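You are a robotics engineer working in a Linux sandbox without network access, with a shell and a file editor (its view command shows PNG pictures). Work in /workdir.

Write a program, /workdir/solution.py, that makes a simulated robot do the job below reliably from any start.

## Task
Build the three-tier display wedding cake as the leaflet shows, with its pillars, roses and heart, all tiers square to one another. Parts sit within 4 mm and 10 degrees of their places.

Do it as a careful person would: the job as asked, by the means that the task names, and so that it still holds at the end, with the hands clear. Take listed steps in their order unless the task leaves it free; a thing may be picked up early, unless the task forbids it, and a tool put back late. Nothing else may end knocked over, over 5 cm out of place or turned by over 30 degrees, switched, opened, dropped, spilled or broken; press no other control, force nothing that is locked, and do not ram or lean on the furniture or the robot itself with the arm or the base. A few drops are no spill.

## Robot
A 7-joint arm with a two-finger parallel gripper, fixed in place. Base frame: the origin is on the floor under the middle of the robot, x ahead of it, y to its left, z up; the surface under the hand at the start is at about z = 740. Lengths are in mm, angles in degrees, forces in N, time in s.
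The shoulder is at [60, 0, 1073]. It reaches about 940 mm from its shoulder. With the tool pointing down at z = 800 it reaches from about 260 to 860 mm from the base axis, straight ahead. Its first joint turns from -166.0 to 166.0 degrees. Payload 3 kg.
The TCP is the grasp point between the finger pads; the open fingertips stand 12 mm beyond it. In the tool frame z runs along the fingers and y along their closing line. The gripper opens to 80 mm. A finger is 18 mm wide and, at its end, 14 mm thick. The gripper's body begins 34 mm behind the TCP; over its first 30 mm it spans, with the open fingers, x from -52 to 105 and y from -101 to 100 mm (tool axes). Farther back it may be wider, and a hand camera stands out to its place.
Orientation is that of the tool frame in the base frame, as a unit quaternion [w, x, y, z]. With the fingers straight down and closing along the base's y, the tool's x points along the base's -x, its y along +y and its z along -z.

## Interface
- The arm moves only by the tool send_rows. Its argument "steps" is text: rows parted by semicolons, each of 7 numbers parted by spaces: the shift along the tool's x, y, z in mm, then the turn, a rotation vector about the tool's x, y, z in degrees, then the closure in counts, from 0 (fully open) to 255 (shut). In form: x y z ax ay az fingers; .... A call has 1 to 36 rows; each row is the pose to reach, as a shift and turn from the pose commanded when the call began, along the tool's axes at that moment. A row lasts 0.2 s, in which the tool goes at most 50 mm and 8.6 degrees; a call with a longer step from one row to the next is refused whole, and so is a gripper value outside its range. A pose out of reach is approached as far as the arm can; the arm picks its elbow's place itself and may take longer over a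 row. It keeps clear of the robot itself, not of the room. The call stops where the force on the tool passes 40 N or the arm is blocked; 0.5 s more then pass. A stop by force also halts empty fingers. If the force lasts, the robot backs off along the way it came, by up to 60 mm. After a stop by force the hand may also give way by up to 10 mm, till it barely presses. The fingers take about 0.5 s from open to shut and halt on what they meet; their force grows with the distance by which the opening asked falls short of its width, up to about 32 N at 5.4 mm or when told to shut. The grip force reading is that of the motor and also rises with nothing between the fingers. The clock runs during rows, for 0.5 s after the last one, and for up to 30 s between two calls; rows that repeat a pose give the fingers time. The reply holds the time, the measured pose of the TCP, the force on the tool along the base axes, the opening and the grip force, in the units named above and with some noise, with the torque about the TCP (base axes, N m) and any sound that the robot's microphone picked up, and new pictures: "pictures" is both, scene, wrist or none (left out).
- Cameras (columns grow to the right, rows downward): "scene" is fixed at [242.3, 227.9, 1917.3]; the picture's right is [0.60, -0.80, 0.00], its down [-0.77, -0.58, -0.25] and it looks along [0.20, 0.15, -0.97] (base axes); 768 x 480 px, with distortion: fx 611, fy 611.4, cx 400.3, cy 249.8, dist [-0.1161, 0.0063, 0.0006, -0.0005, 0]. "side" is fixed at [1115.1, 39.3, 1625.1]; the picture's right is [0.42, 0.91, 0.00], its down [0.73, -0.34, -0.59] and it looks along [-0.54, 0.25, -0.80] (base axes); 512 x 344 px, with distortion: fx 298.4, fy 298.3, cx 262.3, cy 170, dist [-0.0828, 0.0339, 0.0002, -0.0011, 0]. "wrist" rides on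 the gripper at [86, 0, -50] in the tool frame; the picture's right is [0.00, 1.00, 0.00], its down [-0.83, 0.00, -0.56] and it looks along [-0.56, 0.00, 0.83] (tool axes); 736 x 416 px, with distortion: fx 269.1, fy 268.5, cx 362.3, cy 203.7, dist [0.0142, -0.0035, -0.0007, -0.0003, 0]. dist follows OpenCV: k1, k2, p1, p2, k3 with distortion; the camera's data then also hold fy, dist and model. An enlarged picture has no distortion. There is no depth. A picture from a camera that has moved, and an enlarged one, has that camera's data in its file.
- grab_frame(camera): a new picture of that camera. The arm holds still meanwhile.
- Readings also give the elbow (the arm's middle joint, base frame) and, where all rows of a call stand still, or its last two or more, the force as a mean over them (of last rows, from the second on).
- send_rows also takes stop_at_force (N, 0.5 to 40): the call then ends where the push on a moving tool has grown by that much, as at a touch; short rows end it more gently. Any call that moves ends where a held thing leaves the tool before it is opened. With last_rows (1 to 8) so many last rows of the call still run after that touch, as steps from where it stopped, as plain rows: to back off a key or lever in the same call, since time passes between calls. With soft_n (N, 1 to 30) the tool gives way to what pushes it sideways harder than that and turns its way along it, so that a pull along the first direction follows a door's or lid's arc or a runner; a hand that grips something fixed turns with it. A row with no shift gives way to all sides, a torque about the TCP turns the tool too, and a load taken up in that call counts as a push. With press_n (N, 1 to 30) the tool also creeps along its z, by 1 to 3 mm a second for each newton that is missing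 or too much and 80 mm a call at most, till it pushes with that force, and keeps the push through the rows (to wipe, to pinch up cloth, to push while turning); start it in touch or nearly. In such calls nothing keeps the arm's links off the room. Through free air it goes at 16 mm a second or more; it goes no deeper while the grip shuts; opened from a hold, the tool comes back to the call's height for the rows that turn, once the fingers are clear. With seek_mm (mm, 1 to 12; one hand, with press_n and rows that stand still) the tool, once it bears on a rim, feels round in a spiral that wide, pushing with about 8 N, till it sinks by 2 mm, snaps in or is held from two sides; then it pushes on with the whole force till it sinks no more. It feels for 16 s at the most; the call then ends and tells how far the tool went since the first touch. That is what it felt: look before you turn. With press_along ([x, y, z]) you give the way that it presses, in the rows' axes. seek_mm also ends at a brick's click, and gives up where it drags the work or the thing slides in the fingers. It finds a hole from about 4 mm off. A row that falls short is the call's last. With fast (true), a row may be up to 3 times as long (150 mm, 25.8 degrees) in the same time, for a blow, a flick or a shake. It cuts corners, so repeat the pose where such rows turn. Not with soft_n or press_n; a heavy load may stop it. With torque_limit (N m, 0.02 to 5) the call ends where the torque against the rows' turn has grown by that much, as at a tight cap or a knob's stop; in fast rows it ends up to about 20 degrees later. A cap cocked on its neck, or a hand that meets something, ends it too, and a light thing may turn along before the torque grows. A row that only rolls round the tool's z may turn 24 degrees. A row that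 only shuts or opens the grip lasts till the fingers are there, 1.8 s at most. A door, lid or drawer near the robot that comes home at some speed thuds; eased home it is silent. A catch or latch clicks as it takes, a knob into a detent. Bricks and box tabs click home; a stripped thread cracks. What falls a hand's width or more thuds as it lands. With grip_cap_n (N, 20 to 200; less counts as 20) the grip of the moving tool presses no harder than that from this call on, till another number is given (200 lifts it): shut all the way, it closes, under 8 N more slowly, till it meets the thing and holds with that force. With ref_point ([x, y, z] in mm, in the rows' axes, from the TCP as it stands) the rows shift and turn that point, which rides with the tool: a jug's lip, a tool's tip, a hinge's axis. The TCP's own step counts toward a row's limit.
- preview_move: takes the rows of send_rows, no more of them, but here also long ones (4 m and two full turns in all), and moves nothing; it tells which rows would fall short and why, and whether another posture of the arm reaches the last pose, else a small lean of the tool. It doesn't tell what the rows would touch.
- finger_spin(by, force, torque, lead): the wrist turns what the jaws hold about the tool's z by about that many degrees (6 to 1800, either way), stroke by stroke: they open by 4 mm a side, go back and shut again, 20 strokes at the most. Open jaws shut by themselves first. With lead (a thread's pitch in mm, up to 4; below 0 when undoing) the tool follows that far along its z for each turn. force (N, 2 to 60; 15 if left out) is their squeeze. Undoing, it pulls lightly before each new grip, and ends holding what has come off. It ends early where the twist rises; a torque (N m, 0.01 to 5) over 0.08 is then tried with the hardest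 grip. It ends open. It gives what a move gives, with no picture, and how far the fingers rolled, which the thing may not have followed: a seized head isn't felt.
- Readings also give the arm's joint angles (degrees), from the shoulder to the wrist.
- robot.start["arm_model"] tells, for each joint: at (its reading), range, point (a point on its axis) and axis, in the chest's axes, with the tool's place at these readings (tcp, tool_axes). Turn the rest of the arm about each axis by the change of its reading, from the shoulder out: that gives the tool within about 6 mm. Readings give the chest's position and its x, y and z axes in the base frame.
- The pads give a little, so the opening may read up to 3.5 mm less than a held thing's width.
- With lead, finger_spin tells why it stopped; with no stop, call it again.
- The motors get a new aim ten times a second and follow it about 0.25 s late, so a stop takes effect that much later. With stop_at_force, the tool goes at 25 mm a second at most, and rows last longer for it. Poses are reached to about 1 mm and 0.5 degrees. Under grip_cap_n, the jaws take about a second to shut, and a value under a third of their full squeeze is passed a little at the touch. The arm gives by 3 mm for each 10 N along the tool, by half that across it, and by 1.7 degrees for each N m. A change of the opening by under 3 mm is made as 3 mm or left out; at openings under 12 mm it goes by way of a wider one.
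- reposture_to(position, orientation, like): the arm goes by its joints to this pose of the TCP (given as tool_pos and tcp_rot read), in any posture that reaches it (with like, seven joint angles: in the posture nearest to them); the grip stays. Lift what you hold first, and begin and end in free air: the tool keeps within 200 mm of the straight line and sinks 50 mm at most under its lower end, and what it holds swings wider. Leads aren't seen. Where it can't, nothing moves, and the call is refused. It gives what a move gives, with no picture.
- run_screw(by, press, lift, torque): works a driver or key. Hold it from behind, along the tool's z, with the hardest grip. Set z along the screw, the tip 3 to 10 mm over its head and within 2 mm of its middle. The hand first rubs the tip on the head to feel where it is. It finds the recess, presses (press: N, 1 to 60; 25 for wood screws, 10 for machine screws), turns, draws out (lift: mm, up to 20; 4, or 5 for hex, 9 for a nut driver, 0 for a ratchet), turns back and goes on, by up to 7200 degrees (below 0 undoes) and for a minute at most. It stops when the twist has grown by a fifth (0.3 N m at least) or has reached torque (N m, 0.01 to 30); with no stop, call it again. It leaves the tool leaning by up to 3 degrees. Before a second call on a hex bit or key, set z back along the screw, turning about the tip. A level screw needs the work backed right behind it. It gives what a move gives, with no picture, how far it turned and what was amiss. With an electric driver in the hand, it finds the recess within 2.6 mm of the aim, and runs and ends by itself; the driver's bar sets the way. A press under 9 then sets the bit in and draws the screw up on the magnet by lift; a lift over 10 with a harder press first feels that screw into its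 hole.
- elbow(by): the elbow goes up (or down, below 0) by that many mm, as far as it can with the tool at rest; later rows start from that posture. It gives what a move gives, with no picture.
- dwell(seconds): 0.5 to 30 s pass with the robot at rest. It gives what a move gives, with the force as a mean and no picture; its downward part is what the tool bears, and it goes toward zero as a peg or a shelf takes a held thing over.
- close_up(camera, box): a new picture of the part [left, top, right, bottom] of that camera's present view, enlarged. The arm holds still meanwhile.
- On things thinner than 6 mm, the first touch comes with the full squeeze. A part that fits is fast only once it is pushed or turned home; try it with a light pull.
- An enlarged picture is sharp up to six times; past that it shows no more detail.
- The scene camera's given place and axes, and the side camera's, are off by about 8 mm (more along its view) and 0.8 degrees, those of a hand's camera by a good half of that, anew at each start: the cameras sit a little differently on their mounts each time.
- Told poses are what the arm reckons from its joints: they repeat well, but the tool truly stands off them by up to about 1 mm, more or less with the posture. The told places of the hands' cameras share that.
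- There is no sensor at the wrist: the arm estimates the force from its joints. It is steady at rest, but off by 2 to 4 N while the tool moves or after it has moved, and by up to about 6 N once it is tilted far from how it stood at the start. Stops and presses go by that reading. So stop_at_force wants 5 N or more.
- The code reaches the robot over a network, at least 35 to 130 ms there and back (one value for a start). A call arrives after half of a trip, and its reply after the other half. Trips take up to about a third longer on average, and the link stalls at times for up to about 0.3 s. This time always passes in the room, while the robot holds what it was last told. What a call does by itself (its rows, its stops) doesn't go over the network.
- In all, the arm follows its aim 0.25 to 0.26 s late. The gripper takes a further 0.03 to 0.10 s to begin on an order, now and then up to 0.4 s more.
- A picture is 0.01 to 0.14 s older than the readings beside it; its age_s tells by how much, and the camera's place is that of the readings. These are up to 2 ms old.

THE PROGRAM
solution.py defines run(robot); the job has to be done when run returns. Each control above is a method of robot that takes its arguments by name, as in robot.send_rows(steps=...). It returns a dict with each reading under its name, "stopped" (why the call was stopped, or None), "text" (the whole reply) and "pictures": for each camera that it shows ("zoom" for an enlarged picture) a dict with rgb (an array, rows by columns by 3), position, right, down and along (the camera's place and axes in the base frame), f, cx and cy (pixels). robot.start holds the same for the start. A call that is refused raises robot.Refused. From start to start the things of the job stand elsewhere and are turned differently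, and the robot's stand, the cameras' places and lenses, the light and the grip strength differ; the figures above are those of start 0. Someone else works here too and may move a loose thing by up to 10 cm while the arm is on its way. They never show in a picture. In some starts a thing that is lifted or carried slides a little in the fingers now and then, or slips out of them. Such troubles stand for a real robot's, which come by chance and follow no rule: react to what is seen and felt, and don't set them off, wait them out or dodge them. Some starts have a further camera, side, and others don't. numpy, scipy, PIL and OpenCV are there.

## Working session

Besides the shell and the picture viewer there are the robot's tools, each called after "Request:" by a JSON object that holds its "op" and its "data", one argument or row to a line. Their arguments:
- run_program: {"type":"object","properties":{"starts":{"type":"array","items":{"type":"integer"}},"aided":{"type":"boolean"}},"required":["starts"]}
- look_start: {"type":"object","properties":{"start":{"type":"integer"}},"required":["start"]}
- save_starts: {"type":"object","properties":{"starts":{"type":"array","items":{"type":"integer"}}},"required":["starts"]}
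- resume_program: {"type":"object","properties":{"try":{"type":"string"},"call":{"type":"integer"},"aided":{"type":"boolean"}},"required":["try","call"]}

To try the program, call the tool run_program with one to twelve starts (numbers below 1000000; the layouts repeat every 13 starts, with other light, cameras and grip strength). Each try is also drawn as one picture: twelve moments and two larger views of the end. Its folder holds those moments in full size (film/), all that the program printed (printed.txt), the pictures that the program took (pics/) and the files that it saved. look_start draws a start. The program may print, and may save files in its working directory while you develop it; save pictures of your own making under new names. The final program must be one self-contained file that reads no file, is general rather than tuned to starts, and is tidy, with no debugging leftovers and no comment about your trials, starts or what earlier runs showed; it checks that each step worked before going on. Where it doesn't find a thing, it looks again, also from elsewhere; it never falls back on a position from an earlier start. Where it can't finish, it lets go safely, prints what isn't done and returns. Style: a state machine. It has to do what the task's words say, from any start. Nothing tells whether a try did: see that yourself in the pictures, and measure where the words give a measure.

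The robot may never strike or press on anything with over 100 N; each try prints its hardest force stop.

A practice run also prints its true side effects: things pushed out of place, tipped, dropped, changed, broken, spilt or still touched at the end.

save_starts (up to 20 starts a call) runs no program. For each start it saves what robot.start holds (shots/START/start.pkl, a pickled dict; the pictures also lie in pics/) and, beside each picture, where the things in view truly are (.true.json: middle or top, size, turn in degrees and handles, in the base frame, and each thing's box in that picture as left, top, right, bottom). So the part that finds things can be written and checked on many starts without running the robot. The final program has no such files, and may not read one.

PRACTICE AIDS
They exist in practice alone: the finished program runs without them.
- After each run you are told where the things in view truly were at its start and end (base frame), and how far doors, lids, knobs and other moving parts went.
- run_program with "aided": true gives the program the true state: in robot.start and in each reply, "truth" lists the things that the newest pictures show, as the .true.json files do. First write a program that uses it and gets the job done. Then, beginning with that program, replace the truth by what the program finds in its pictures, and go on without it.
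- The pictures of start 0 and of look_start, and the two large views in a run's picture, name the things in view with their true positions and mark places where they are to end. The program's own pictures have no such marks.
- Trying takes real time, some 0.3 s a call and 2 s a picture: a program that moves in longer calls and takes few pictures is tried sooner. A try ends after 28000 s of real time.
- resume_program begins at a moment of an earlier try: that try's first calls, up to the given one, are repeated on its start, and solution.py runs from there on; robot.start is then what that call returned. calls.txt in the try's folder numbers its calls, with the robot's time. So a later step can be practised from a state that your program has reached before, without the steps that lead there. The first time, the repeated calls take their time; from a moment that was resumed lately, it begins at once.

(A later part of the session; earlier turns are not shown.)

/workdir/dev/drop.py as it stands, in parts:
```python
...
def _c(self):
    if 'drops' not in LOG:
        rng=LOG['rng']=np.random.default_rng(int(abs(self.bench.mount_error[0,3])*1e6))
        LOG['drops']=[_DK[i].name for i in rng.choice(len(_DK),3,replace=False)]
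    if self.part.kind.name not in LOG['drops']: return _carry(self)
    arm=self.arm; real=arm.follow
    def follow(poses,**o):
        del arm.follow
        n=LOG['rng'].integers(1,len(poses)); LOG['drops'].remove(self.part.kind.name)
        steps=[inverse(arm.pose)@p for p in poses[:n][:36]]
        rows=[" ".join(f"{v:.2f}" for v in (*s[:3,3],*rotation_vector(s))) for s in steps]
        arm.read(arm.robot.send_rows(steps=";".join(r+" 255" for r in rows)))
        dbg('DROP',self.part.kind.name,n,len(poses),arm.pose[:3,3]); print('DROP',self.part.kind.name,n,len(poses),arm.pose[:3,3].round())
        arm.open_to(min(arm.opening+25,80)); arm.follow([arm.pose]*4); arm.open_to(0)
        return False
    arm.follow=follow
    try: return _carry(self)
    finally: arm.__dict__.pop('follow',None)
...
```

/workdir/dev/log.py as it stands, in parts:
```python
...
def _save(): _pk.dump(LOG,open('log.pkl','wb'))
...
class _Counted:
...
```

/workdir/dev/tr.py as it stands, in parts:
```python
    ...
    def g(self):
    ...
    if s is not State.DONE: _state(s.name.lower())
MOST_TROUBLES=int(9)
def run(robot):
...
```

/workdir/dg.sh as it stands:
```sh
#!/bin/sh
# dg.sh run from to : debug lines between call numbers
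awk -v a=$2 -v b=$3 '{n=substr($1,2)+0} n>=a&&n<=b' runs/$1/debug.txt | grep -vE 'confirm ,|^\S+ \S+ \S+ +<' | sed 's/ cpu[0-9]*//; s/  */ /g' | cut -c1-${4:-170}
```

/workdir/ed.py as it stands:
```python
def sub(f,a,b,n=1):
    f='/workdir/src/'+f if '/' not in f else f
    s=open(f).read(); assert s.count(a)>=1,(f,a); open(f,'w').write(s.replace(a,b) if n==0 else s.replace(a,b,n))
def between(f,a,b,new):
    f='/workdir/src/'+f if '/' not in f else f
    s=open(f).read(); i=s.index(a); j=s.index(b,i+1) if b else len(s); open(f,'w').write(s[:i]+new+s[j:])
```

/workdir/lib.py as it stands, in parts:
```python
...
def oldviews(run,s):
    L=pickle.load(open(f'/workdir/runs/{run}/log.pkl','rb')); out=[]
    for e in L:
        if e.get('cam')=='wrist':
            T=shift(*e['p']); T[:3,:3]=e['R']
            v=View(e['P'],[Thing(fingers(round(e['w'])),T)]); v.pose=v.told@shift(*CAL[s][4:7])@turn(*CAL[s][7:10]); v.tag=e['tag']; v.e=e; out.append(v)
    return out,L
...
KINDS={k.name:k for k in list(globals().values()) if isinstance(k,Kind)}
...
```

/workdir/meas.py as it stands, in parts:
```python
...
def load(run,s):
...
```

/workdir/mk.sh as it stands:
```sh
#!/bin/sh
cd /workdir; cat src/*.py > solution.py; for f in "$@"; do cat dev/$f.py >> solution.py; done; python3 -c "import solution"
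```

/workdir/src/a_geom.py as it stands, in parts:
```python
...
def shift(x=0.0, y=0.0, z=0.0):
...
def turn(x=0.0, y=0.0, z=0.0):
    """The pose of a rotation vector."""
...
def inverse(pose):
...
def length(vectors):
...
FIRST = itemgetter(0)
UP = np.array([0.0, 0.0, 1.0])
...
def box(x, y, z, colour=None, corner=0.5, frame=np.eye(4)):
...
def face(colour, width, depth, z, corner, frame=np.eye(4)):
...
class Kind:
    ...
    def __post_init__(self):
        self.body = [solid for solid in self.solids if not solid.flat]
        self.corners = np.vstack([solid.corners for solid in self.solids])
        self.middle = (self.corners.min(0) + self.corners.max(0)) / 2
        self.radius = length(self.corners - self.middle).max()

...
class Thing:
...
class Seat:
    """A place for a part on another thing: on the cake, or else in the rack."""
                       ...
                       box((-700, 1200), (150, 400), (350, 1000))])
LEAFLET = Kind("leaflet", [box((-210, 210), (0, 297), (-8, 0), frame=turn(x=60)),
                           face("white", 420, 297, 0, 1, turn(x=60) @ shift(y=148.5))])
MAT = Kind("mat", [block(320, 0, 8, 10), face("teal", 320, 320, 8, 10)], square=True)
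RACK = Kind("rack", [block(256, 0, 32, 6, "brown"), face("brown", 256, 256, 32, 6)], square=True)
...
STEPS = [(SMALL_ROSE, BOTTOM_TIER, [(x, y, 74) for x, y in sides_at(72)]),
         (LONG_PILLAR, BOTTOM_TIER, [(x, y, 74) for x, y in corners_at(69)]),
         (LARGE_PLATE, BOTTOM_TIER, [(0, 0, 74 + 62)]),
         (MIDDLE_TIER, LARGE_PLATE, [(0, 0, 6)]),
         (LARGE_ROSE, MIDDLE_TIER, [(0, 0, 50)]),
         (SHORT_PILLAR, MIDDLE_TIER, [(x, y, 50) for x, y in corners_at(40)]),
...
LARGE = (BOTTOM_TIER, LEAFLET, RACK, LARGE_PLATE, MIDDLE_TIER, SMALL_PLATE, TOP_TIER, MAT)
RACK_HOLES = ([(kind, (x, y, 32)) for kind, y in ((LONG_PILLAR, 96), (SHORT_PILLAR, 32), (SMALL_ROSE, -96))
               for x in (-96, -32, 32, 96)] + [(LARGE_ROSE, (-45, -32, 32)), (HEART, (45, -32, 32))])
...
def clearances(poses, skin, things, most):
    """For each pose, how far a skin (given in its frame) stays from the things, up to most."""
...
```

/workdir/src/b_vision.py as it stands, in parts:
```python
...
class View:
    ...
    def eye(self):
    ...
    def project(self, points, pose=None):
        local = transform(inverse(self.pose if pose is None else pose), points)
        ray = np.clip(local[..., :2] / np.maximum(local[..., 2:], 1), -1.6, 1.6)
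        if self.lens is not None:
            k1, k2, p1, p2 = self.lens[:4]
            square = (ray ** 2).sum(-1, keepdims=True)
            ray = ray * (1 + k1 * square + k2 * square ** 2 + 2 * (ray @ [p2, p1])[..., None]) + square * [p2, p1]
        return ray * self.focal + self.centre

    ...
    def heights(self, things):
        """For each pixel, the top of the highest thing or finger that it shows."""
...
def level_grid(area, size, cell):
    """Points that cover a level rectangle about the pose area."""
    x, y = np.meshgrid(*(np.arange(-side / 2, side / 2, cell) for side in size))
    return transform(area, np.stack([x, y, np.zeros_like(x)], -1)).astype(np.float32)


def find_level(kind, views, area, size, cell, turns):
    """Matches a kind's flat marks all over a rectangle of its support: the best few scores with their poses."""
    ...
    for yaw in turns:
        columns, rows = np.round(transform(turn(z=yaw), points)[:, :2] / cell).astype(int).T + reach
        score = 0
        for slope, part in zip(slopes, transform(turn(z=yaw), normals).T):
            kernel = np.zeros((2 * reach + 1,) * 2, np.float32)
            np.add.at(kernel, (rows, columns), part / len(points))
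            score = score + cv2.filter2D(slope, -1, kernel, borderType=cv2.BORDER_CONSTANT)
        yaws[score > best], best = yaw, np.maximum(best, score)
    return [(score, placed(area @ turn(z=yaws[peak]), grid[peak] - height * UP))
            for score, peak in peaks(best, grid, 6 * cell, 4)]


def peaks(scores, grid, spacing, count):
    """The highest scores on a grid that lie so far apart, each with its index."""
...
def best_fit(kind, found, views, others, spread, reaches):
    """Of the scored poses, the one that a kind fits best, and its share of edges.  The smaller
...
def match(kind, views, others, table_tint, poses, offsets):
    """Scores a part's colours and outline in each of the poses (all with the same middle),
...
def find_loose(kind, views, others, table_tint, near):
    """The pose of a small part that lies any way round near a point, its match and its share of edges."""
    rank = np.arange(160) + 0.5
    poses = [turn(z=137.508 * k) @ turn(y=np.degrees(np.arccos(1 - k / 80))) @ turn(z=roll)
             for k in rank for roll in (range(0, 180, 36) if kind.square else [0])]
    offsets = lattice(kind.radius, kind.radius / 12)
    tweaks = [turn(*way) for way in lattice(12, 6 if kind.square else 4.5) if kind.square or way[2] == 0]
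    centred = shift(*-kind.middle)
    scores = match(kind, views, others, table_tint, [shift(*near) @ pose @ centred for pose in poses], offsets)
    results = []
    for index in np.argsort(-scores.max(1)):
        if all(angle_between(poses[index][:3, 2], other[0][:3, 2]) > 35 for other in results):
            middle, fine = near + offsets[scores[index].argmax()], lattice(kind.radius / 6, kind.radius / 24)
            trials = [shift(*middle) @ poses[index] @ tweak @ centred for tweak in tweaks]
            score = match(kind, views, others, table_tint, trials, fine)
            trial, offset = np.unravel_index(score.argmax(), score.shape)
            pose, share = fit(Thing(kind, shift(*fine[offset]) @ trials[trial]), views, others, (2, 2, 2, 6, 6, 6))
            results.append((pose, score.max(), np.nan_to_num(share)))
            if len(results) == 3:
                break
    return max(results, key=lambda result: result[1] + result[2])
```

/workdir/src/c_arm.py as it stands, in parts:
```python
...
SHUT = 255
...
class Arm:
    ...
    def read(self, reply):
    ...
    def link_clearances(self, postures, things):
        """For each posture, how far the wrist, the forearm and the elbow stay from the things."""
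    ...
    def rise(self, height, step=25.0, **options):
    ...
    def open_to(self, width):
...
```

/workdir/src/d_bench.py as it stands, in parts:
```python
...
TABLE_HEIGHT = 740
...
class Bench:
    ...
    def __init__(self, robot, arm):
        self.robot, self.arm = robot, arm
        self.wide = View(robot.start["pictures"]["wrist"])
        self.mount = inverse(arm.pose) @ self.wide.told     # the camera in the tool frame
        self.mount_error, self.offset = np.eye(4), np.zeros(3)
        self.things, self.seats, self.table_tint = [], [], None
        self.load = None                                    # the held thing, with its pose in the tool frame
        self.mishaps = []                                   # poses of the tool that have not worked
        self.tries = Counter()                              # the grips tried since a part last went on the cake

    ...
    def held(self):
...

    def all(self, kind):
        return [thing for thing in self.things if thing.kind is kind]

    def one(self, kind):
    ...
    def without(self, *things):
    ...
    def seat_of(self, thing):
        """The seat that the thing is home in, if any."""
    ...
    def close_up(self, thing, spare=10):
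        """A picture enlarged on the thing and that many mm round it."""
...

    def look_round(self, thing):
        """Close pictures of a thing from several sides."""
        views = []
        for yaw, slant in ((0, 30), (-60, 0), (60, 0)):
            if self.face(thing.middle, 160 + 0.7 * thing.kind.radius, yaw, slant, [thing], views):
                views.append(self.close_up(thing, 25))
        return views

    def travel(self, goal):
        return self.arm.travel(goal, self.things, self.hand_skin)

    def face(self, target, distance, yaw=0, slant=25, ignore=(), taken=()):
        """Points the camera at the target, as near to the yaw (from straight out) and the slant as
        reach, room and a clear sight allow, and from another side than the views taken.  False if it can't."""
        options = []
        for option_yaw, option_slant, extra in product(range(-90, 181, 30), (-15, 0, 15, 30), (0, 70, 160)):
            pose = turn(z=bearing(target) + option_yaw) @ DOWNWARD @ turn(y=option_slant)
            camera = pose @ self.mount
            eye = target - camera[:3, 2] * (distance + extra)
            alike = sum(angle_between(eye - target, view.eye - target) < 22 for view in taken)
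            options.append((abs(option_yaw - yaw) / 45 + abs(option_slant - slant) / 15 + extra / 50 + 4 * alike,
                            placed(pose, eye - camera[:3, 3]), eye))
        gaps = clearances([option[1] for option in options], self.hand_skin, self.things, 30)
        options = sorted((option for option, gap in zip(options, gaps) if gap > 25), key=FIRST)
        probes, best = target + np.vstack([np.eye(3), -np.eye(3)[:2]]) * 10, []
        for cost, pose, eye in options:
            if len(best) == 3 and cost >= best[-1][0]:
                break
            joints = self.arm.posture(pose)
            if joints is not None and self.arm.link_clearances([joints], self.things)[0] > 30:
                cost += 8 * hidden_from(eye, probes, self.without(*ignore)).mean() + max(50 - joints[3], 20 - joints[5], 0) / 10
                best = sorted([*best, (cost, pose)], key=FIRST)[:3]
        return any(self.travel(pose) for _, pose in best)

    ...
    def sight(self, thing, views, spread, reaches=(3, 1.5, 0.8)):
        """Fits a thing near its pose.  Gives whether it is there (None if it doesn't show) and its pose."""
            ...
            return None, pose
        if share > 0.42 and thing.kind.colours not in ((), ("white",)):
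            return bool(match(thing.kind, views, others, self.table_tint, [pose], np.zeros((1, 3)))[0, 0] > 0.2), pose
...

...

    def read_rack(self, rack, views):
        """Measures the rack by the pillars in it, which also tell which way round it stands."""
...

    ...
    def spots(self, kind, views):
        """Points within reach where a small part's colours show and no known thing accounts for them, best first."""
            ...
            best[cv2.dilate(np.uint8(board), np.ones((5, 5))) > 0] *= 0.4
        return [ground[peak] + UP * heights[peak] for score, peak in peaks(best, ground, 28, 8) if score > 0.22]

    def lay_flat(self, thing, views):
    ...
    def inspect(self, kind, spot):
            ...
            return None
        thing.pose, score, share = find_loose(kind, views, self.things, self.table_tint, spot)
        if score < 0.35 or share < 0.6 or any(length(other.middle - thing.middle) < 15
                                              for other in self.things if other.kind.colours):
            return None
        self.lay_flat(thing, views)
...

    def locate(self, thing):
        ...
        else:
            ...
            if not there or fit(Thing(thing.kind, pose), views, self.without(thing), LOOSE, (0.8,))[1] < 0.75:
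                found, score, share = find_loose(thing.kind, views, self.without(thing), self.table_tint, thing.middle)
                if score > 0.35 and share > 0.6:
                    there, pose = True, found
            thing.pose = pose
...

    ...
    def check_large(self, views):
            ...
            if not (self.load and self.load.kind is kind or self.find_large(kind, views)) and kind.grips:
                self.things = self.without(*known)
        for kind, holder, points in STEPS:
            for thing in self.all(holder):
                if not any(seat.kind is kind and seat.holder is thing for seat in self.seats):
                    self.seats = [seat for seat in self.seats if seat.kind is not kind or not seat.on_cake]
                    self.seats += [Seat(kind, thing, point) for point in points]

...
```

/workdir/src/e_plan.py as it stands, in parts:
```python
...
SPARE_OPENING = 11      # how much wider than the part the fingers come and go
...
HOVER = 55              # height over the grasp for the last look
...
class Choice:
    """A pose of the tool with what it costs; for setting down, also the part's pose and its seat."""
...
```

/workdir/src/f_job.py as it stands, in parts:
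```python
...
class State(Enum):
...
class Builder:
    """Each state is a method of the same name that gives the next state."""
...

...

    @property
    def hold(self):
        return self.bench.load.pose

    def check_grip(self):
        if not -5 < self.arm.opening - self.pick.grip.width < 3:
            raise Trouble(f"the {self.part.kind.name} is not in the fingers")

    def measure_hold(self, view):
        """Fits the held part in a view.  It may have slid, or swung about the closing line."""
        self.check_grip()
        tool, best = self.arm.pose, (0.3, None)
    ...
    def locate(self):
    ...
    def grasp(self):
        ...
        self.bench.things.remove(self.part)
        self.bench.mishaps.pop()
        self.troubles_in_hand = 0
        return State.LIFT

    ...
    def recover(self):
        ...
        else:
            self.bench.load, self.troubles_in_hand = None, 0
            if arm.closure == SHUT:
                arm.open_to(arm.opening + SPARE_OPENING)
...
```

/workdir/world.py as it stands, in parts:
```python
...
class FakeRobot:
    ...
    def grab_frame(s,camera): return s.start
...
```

```bash
cd /workdir && cat > t.py <<'EOF'
from ed import *
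sub('b_vision.py','''        ray = np.clip(local[..., :2] / np.maximum(local[..., 2:], 1), -1.6, 1.6)
        if self.lens is not None:
            k1, k2, p1, p2 = self.lens[:4]
            square = (ray ** 2).sum(-1, keepdims=True)
''','''        ray = local[..., :2] / np.maximum(local[..., 2:], abs(local[..., :2]).max(-1, keepdims=True) / 12 + 1e-6)
        if self.lens is not None:
            k1, k2, p1, p2 = self.lens[:4]
            square = np.minimum((ray ** 2).sum(-1, keepdims=True), 3.5)
''')
sub('b_vision.py','grid[peak] - height * UP))','grid[peak] - height * area[:3, 2]))')
sub('b_vision.py','"""Points that cover a level rectangle about the pose area."""','"""Points that cover a rectangle about the pose area."""')
sub('b_vision.py','''    """The pose of a small part that lies any way round near a point, its match and its share of edges."""''',
'''    """The pose of a small part that lies any way round near a point, or None.  White shows poorly
    in the shade, so white parts are judged by their edges alone."""''')
sub('b_vision.py','''    return max(results, key=lambda result: result[1] + result[2])
''','''    results = [result for result in results if result[2] > 0.6 and (result[1] > 0.35 or kind.white)]
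    return max(results, key=lambda result: result[1] + result[2])[0] if results else None
''')
sub('a_geom.py','''        self.body = [solid''','''        self.white = self.colours == ("white",)
        self.body = [solid''')
sub('a_geom.py','''frame=turn(x=60)),
                           face(''','''frame=turn(x=60)),
                           box((-210, 210), (0, 150), (0, 1)), box((-210, 210), (148, 150), (0, 255)),
                           face(''')
sub('d_bench.py','thing.kind.colours not in ((), ("white",))','thing.kind.colours and not thing.kind.white')
sub('d_bench.py','''        thing.pose, score, share = find_loose(kind, views, self.things, self.table_tint, spot)
        if score < 0.35 or share < 0.6 or any(length(other.middle - thing.middle) < 15
                                              for other in self.things if other.kind.colours):
''','''        thing.pose = find_loose(kind, views, self.things, self.table_tint, spot)
        if thing.pose is None or any(length(other.middle - thing.middle) < 15 for other in self.things if other.kind.colours):
''')
sub('d_bench.py','''                found, score, share = find_loose(thing.kind, views, self.without(thing), self.table_tint, thing.middle)
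                if score > 0.35 and share > 0.6:
''','''                found = find_loose(thing.kind, views, self.without(thing), self.table_tint, thing.middle)
                if found is not None:
''')
sub('d_bench.py','''        self.mishaps = [] ''','''        self.fallen = None                                  # a first guess at where a lost load has come down
        self.mishaps = [] ''')
sub('d_bench.py','''    def all(self, kind):''','''    @property
    def obstacles(self):
        return self.things + ([self.fallen] if self.fallen and not self.fallen.kind.colours else [])

    def lose_load(self):
        """Notes that the load has fallen; straight down, at a first guess."""
        poses = [shift(z=-drop) @ self.held.pose for drop in range(0, 500, 5)]
        gaps = clearances(poses, self.load.kind.skin, self.things, 1)
        self.fallen, self.load = Thing(self.load.kind, poses[np.argmax(gaps < 0)]), None

    def all(self, kind):''')
sub('d_bench.py','''    def look_round(self, thing):''','''    def look_round(self, thing, spare=25):''')
sub('d_bench.py','self.close_up(thing, 25)','self.close_up(thing, spare)')
sub('d_bench.py','self.arm.travel(goal, self.things, self.hand_skin)','self.arm.travel(goal, self.obstacles, self.hand_skin)')
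sub('d_bench.py','self.hand_skin, self.things, 30)','self.hand_skin, self.obstacles, 30)')
sub('d_bench.py','self.arm.link_clearances([joints], self.things)[0] > 30','self.arm.link_clearances([joints], self.obstacles)[0] > 30')
sub('d_bench.py','''    def read_rack(self''','''    def find_fallen(self):
        """Looks for a large part round where it came down: it may lie aslant, and on the cake."""
        kind, origin, views = self.fallen.kind, self.fallen.pose[:3, 3], self.look_round(self.fallen, 90)
        slants = [turn(*turn(z=way)[:3, 0] * angle) for angle, step in ((0, 360), (14, 60), (28, 36), (42, 30))
                  for way in range(0, 360, step)]
        planes = [shift(*origin[:2], height) @ slant for slant in slants
                  for height in np.arange(origin[2] + 50, TABLE_HEIGHT - 40, -8)]
        found = [find_level(kind, views, plane, (260 + 2 * kind.radius,) * 2, 3, range(-45, 45, 5))[0] for plane in planes]
        pose, share = best_fit(kind, sorted(found, key=FIRST)[-12:], views, self.things, (4, 4, 4, 6, 6, 4), (8, 5, 3, 1.5))
        if share > 0.5:
            thing = Thing(kind, pose)
            self.things.append(thing)
            self.locate(thing)

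    def read_rack(self''')
sub('d_bench.py','''                self.things = self.without(*known)
        for kind, holder, points in STEPS:''','''                self.things = self.without(*known)
        if self.fallen and self.fallen.kind in LARGE:
            if not self.all(self.fallen.kind):
                self.find_fallen()
            self.fallen = None if self.all(self.fallen.kind) else self.fallen
        for kind, holder, points in STEPS:''')
sub('d_bench.py','''        return [ground[peak] + UP * heights[peak] for score, peak in peaks(best, ground, 28, 8) if score > 0.22]
''','''        spots = [ground[peak] + UP * heights[peak] for score, peak in peaks(best, ground, 28, 8) if score > 0.22]
        if self.fallen and self.fallen.kind is kind:
            spots.sort(key=lambda spot: length((spot - self.fallen.middle)[:2]) > 150)
            spots.insert(3, self.fallen.middle)
        return spots
''')
sub('f_job.py','''            self.bench.load, self.troubles_in_hand = None, 0
''','''            if self.bench.load:
                self.bench.lose_load()
            self.troubles_in_hand = 0
''')
sub('f_job.py','''        self.bench.mishaps.pop()
''','''        self.bench.mishaps.pop()
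''')
EOF
python3 t.py
cat > mkres.py <<'EOF'
# mkres.py run kindname : dev module that resumes just after that kind's (last) drop
from lib import *
import re,base64
run,name=sys.argv[1:3]
LOG=pickle.load(open(f'runs/{run}/log.pkl','rb')); V=LOG['views']
lines=open(f'runs/{run}/debug.txt').read().split('\n')
i=[k for k,l in enumerate(lines) if 'DROP '+name in l][-1]
call,vi=map(int,re.match(r'\[(\d+) v(\d+)',lines[i+1]).groups())
e=V[vi-1]; prev=V[vi-2]['things']; k=KINDS[name]
gone=min([(n,P) for n,P in prev if n==name],key=lambda g:length(g[1][:3,3]-e['tool'][:3,3]))
S=dict(things=e['things'],hold=inverse(e['tool'])@shift(z=k.depth+20)@gone[1],kind=name,cal=LOG['cal'],tint=LOG['tint'],start=LOG['start'])
open('dev/res.py','w').write('''
import base64 as _b64
_S=_pk.loads(_b64.b64decode(%r))
def run(robot):
    r=_Counted(robot); r.start={**_S['start'],**robot.grab_frame(camera='wrist')}; LOG['start']=_S['start']
    B=Builder(r); b=B.bench; K={k.name:k for k in list(globals().values()) if isinstance(k,Kind)}
    b.offset,b.mount,b.mount_error=_S['cal']; b.table_tint=_S['tint']
    b.things=[Thing(K[n],P) for n,P in _S['things']]
    b.seats=[Seat(k,b.one(RACK),p) for k,p in RACK_HOLES]+[Seat(k,b.one(h),p) for k,h,P in STEPS if b.all(h) for p in P]
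    for k,_,_ in STEPS:
        for t in b.all(k): t.seat=b.seat_of(t)
    kind=K[_S['kind']]; B.reviewed=[s[0] for s in STEPS].index(kind); B.stocked=True; B.surveys=1
    b.load=Thing(kind,_S['hold']); B.part=Thing(kind,np.eye(4)); B.pick=Choice(0,np.eye(4),kind.grips[0]); B.arm.closure=255
    first=Builder.survey; goal=B.reviewed+1
    def once(self):
        Builder.survey=first; return self.recover()
    Builder.survey=once; rv=Builder.review
    Builder.review=lambda self: (rv(self),State.DONE if self.reviewed>=goal else State.CHOOSE)[1]
    try: B.run()
    finally: _save()
'''%base64.b64encode(pickle.dumps(S)))
print('call',call)
EOF
python3 mkres.py 023_start5 "small plate"; sed -i 's/MOST_TROUBLES=int(9)/MOST_TROUBLES=int(4)/' dev/tr.py; ./mk.sh log tr res; rm -f debug.txt; grep -n -A2 "DROP small" runs/023_start5/debug.txt
```

```text
call 586
556:[583 v157 cpu124] DROP small plate 24 27 [ 440.2  349.1 1023. ]
557-[586 v157 cpu124]    TROUBLE Trouble('the arm was stopped on its way')
558-[586 v157 cpu124] == recover 
```

Request:
{"op": "resume_program", "data": {
  "try": "023_start5",
  "call": 586
}}

```text
start 5: the program ran to its end; ended at 1183 s after 90 calls; force stops 0; side effects: none; picture: runs/024_start5/film.png
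truly, at the start (base frame, mm): bottom tier middle [415.0, 330.0, 777.0], turned -45.0 degrees; small sugar rose middle [51.0, 509.0, 773.0], turned -48.0 degrees; long pillar middle [193.0, 638.0, 795.0], turned -48.0 degrees; short pillar middle [146.0, 595.0, 790.0], turned -48.0 degrees; small sugar rose middle [40.0, 622.0, 761.0], turned -118.0 degrees; long pillar middle [236.0, 591.0, 795.0], turned -48.0 degrees; short pillar middle [189.0, 548.0, 790.0], turned -48.0 degrees; small sugar rose middle [138.0, 414.0, 773.0], turned -48.0 degrees; long pillar middle [279.0, 544.0, 795.0], turned -48.0 degrees; short pillar middle [232.0, 500.0, 790.0], turned -48.0 degrees; small sugar rose middle [181.0, 367.0, 773.0], turned -48.0 degrees; long pillar middle [322.0, 496.0, 795.0], turned -48.0 degrees; short pillar middle [275.0, 453.0, 790.0], turned -48.0 degrees; large separator plate middle [721.0, 86.0, 763.0], turned -43.0 degrees; middle tier middle [501.0, 45.0, 773.0], turned -23.0 degrees; large sugar rose middle [133.0, 514.0, 779.0], turned -48.0 degrees
truly, at the end (base frame, mm): bottom tier middle [415.0, 330.0, 777.0], turned -45.0 degrees; small sugar rose middle [466.0, 279.0, 815.0], turned -101.0 degrees; long pillar middle [415.0, 428.0, 837.0], turned -84.0 degrees; short pillar middle [415.0, 386.0, 950.0], turned -77.0 degrees; small sugar rose middle [365.0, 279.0, 815.0], turned -120.0 degrees; long pillar middle [318.0, 330.0, 837.0], turned -67.0 degrees; short pillar middle [358.0, 330.0, 950.0], turned -79.0 degrees; small sugar rose middle [364.0, 381.0, 815.0], turned -68.0 degrees; long pillar middle [415.0, 232.0, 837.0], turned -79.0 degrees; short pillar middle [415.0, 273.0, 950.0], turned -79.0 degrees; small sugar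 rose middle [466.0, 381.0, 815.0], turned -61.0 degrees; long pillar middle [512.0, 330.0, 837.0], turned -100.0 degrees; short pillar middle [472.0, 330.0, 950.0], turned -112.0 degrees; large separator plate middle [416.0, 330.0, 891.0], turned -45.0 degrees; middle tier middle [415.0, 330.0, 907.0], turned 45.0 degrees; large sugar rose middle [415.0, 330.0, 939.0], turned -19.0 degrees
carry: the small plate is not in the fingers
Not done: top tier, heart
```

```bash
cd /workdir && ./dg.sh 024_start5 0 200 150 | head -60; python3 mkres.py 023_start29 "middle tier"; ./mk.sh log tr res; rm -f debug.txt
```

```text
[0 v0] == recover 
[1 v0] == survey 
[15 v6] == carry 
[17 v6] TROUBLE Trouble('the small plate is not in the fingers')
[17 v6] == recover 
[19 v6] == survey 
[34 v12] find_large , small plate, [v6, v7, v8, v9, v10, v11] -> False
[48 v18] locate , <small plate [426.66 333.63 974.05] yaw -44.7 tilt 27.8> -> True
[48 v18] == foresee 
[48 v18] == choose 
[48 v18] == locate <small plate [426.66 333.72 973.99] yaw -44.7 tilt 27.9>
[57 v21] fit small plate [v18, v19, v20] share 0.85 d [-0.04 -0.13 -0.02] [-0.01 0.01 0. ]
[57 v21] locate , <small plate [426.66 333.72 973.99] yaw -44.7 tilt 27.9> -> True
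[57 v21] pick [420.23 326.77 991.65 16.81 -15.5 45.17] cost 0.6 grip (0, 0, 20)
[57 v21] == approach 
[61 v22] fit small plate [v21] share 0.83 d [0.09 0.25 0.17] [-0.05 -0.1 -0.05]
[62 v22] == grasp 
[65 v22] opening 15.5 hold [-0.6 0.06 20.18] [ 0.09 -0. -1. ]
[65 v22] == lift 
[67 v23] fit small plate [v22] hand share 0.73 d [-0.39 -0.15 0.32] [0.16 0.13 0.12]
[67 v23] == carry 
[69 v23] placing [ 416.21 330.14 1000.44 -3.51 3.67 45.66] cost 0.3 seat(middle tier,(0, 0, 98))
[69 v23] == set_down 
[71 v25] fit small plate [v23] hand share 0.89 d [-0.59 0.41 0.18] [ 0.18 0.29 -0.04]
[71 v25] fit middle tier [v23, v24] share 0.75 d [-0.29 0.13 0. ] [ 0. 0. -0.2]
[71 v25] seat seen off by [-0.29 0.12 0. ]
[77 v25] STOP send_rows stopped in row 10: the force on the tool changed by as much as was ask [415.8, 329.7, 1000.0] [2.1, 1.0, 0.6]
[77 v25] left -0.3 [0.37 0.02 0.31] [2.1 1. 0.6] 15.5
[77 v25] == release 
[79 v25] == verify 
[80 v26] fit small plate [v25] share 0.87 d [-0.09 -0.81 -0.33] [-0.18 -0.21 -0.02]
[80 v26] seated [-0.75 -0.27 -0.32] 0.27250535079337823
[80 v26] == choose 
[80 v26] == review 
[89 v29] fit middle tier [v26, v27, v28] share 0.78 d [-0.09 -0.07 -0.5 ] [ 0.05 0.04 -0.37]
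[89 v29] fit small plate [v26, v27, v28] share 0.81 d [-0.17 -0.04 0.82] [-0.15 -0.01 0.37]
call 407
```

```bash
cd /workdir && cat > t.py <<'EOF'
from ed import *
between('f_job.py','    def recover(self):','    def give_up','''    def recover(self):
        arm, bench = self.arm, self.bench
        if bench.load:
            arm.open_to(0)
            if arm.opening < self.pick.grip.width - 5:
                bench.lose_load()
        if arm.closure == SHUT and not bench.load:
            arm.open_to(arm.opening + SPARE_OPENING)
        self.troubles_in_hand = self.troubles_in_hand + 1 if bench.load else 0
        arm.rise(HOVER, 5, stop_at_force=25)
        return State.SURVEY if self.troubles_in_hand < 8 else State.GIVE_UP

''')
EOF
python3 t.py; ./mk.sh log tr res; rm -f debug.txt
```

```text
(no output)
```

Request:
{"op": "resume_program", "data": {
  "try": "023_start29",
  "call": 407
}}

```text
start 29: the program ran to its end; ended at 884 s after 76 calls; force stops 0; side effects: none; picture: runs/025_start29/film.png
truly, at the start (base frame, mm): bottom tier middle [355.0, 475.0, 777.0], turned -49.0 degrees; small sugar rose middle [-21.0, 626.0, 773.0], turned -40.0 degrees; long pillar middle [103.0, 773.0, 795.0], turned -40.0 degrees; short pillar middle [62.0, 724.0, 790.0], turned -40.0 degrees; small sugar rose middle [28.0, 585.0, 773.0], turned -40.0 degrees; long pillar middle [152.0, 732.0, 795.0], turned -40.0 degrees; short pillar middle [111.0, 683.0, 790.0], turned -40.0 degrees; small sugar rose middle [77.0, 544.0, 773.0], turned -40.0 degrees; long pillar middle [201.0, 690.0, 795.0], turned -40.0 degrees; short pillar middle [160.0, 642.0, 790.0], turned -40.0 degrees; small sugar rose middle [126.0, 502.0, 773.0],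 turned -40.0 degrees; long pillar middle [250.0, 649.0, 795.0], turned -40.0 degrees; short pillar middle [209.0, 600.0, 790.0], turned -40.0 degrees; large separator plate middle [676.0, 250.0, 763.0], turned 47.0 degrees; middle tier middle [424.0, 208.0, 773.0], turned 48.0 degrees; large sugar rose middle [60.0, 642.0, 779.0], turned -40.0 degrees
truly, at the end (base frame, mm): bottom tier middle [355.0, 475.0, 777.0], turned -49.0 degrees; small sugar rose middle [300.0, 427.0, 815.0], turned -77.0 degrees; long pillar middle [361.0, 573.0, 837.0], turned -63.0 degrees; short pillar middle [62.0, 724.0, 790.0], turned -40.0 degrees; small sugar rose middle [402.0, 421.0, 815.0], turned 161.0 degrees; long pillar middle [452.0, 468.0, 837.0], turned -80.0 degrees; short pillar middle [111.0, 683.0, 790.0], turned -40.0 degrees; small sugar rose middle [409.0, 522.0, 815.0], turned -56.0 degrees; long pillar middle [257.0, 482.0, 837.0], turned -65.0 degrees; short pillar middle [160.0, 641.0, 790.0], turned -40.0 degrees; small sugar rose middle [307.0, 530.0, 815.0], turned -40.0 degrees; long pillar middle [347.0, 378.0, 837.0], turned -70.0 degrees; short pillar middle [208.0, 600.0, 790.0], turned -40.0 degrees; large separator plate middle [354.0, 475.0, 891.0], turned 41.0 degrees; middle tier middle [354.0, 475.0, 907.0], turned -49.0 degrees; large sugar rose middle [59.0, 642.0, 779.0], turned -40.0 degrees
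Not done: large rose, short pillar, small plate, top tier, heart
```

```bash
cd /workdir && sed -i 's/len(_DK),3,replace/len(_DK),4,replace/' dev/drop.py && sed -i 's/MOST_TROUBLES=int(4)/MOST_TROUBLES=int(9)/' dev/tr.py; ./mk.sh log tr drop; rm -f debug.txt
```

```text
(no output)
```

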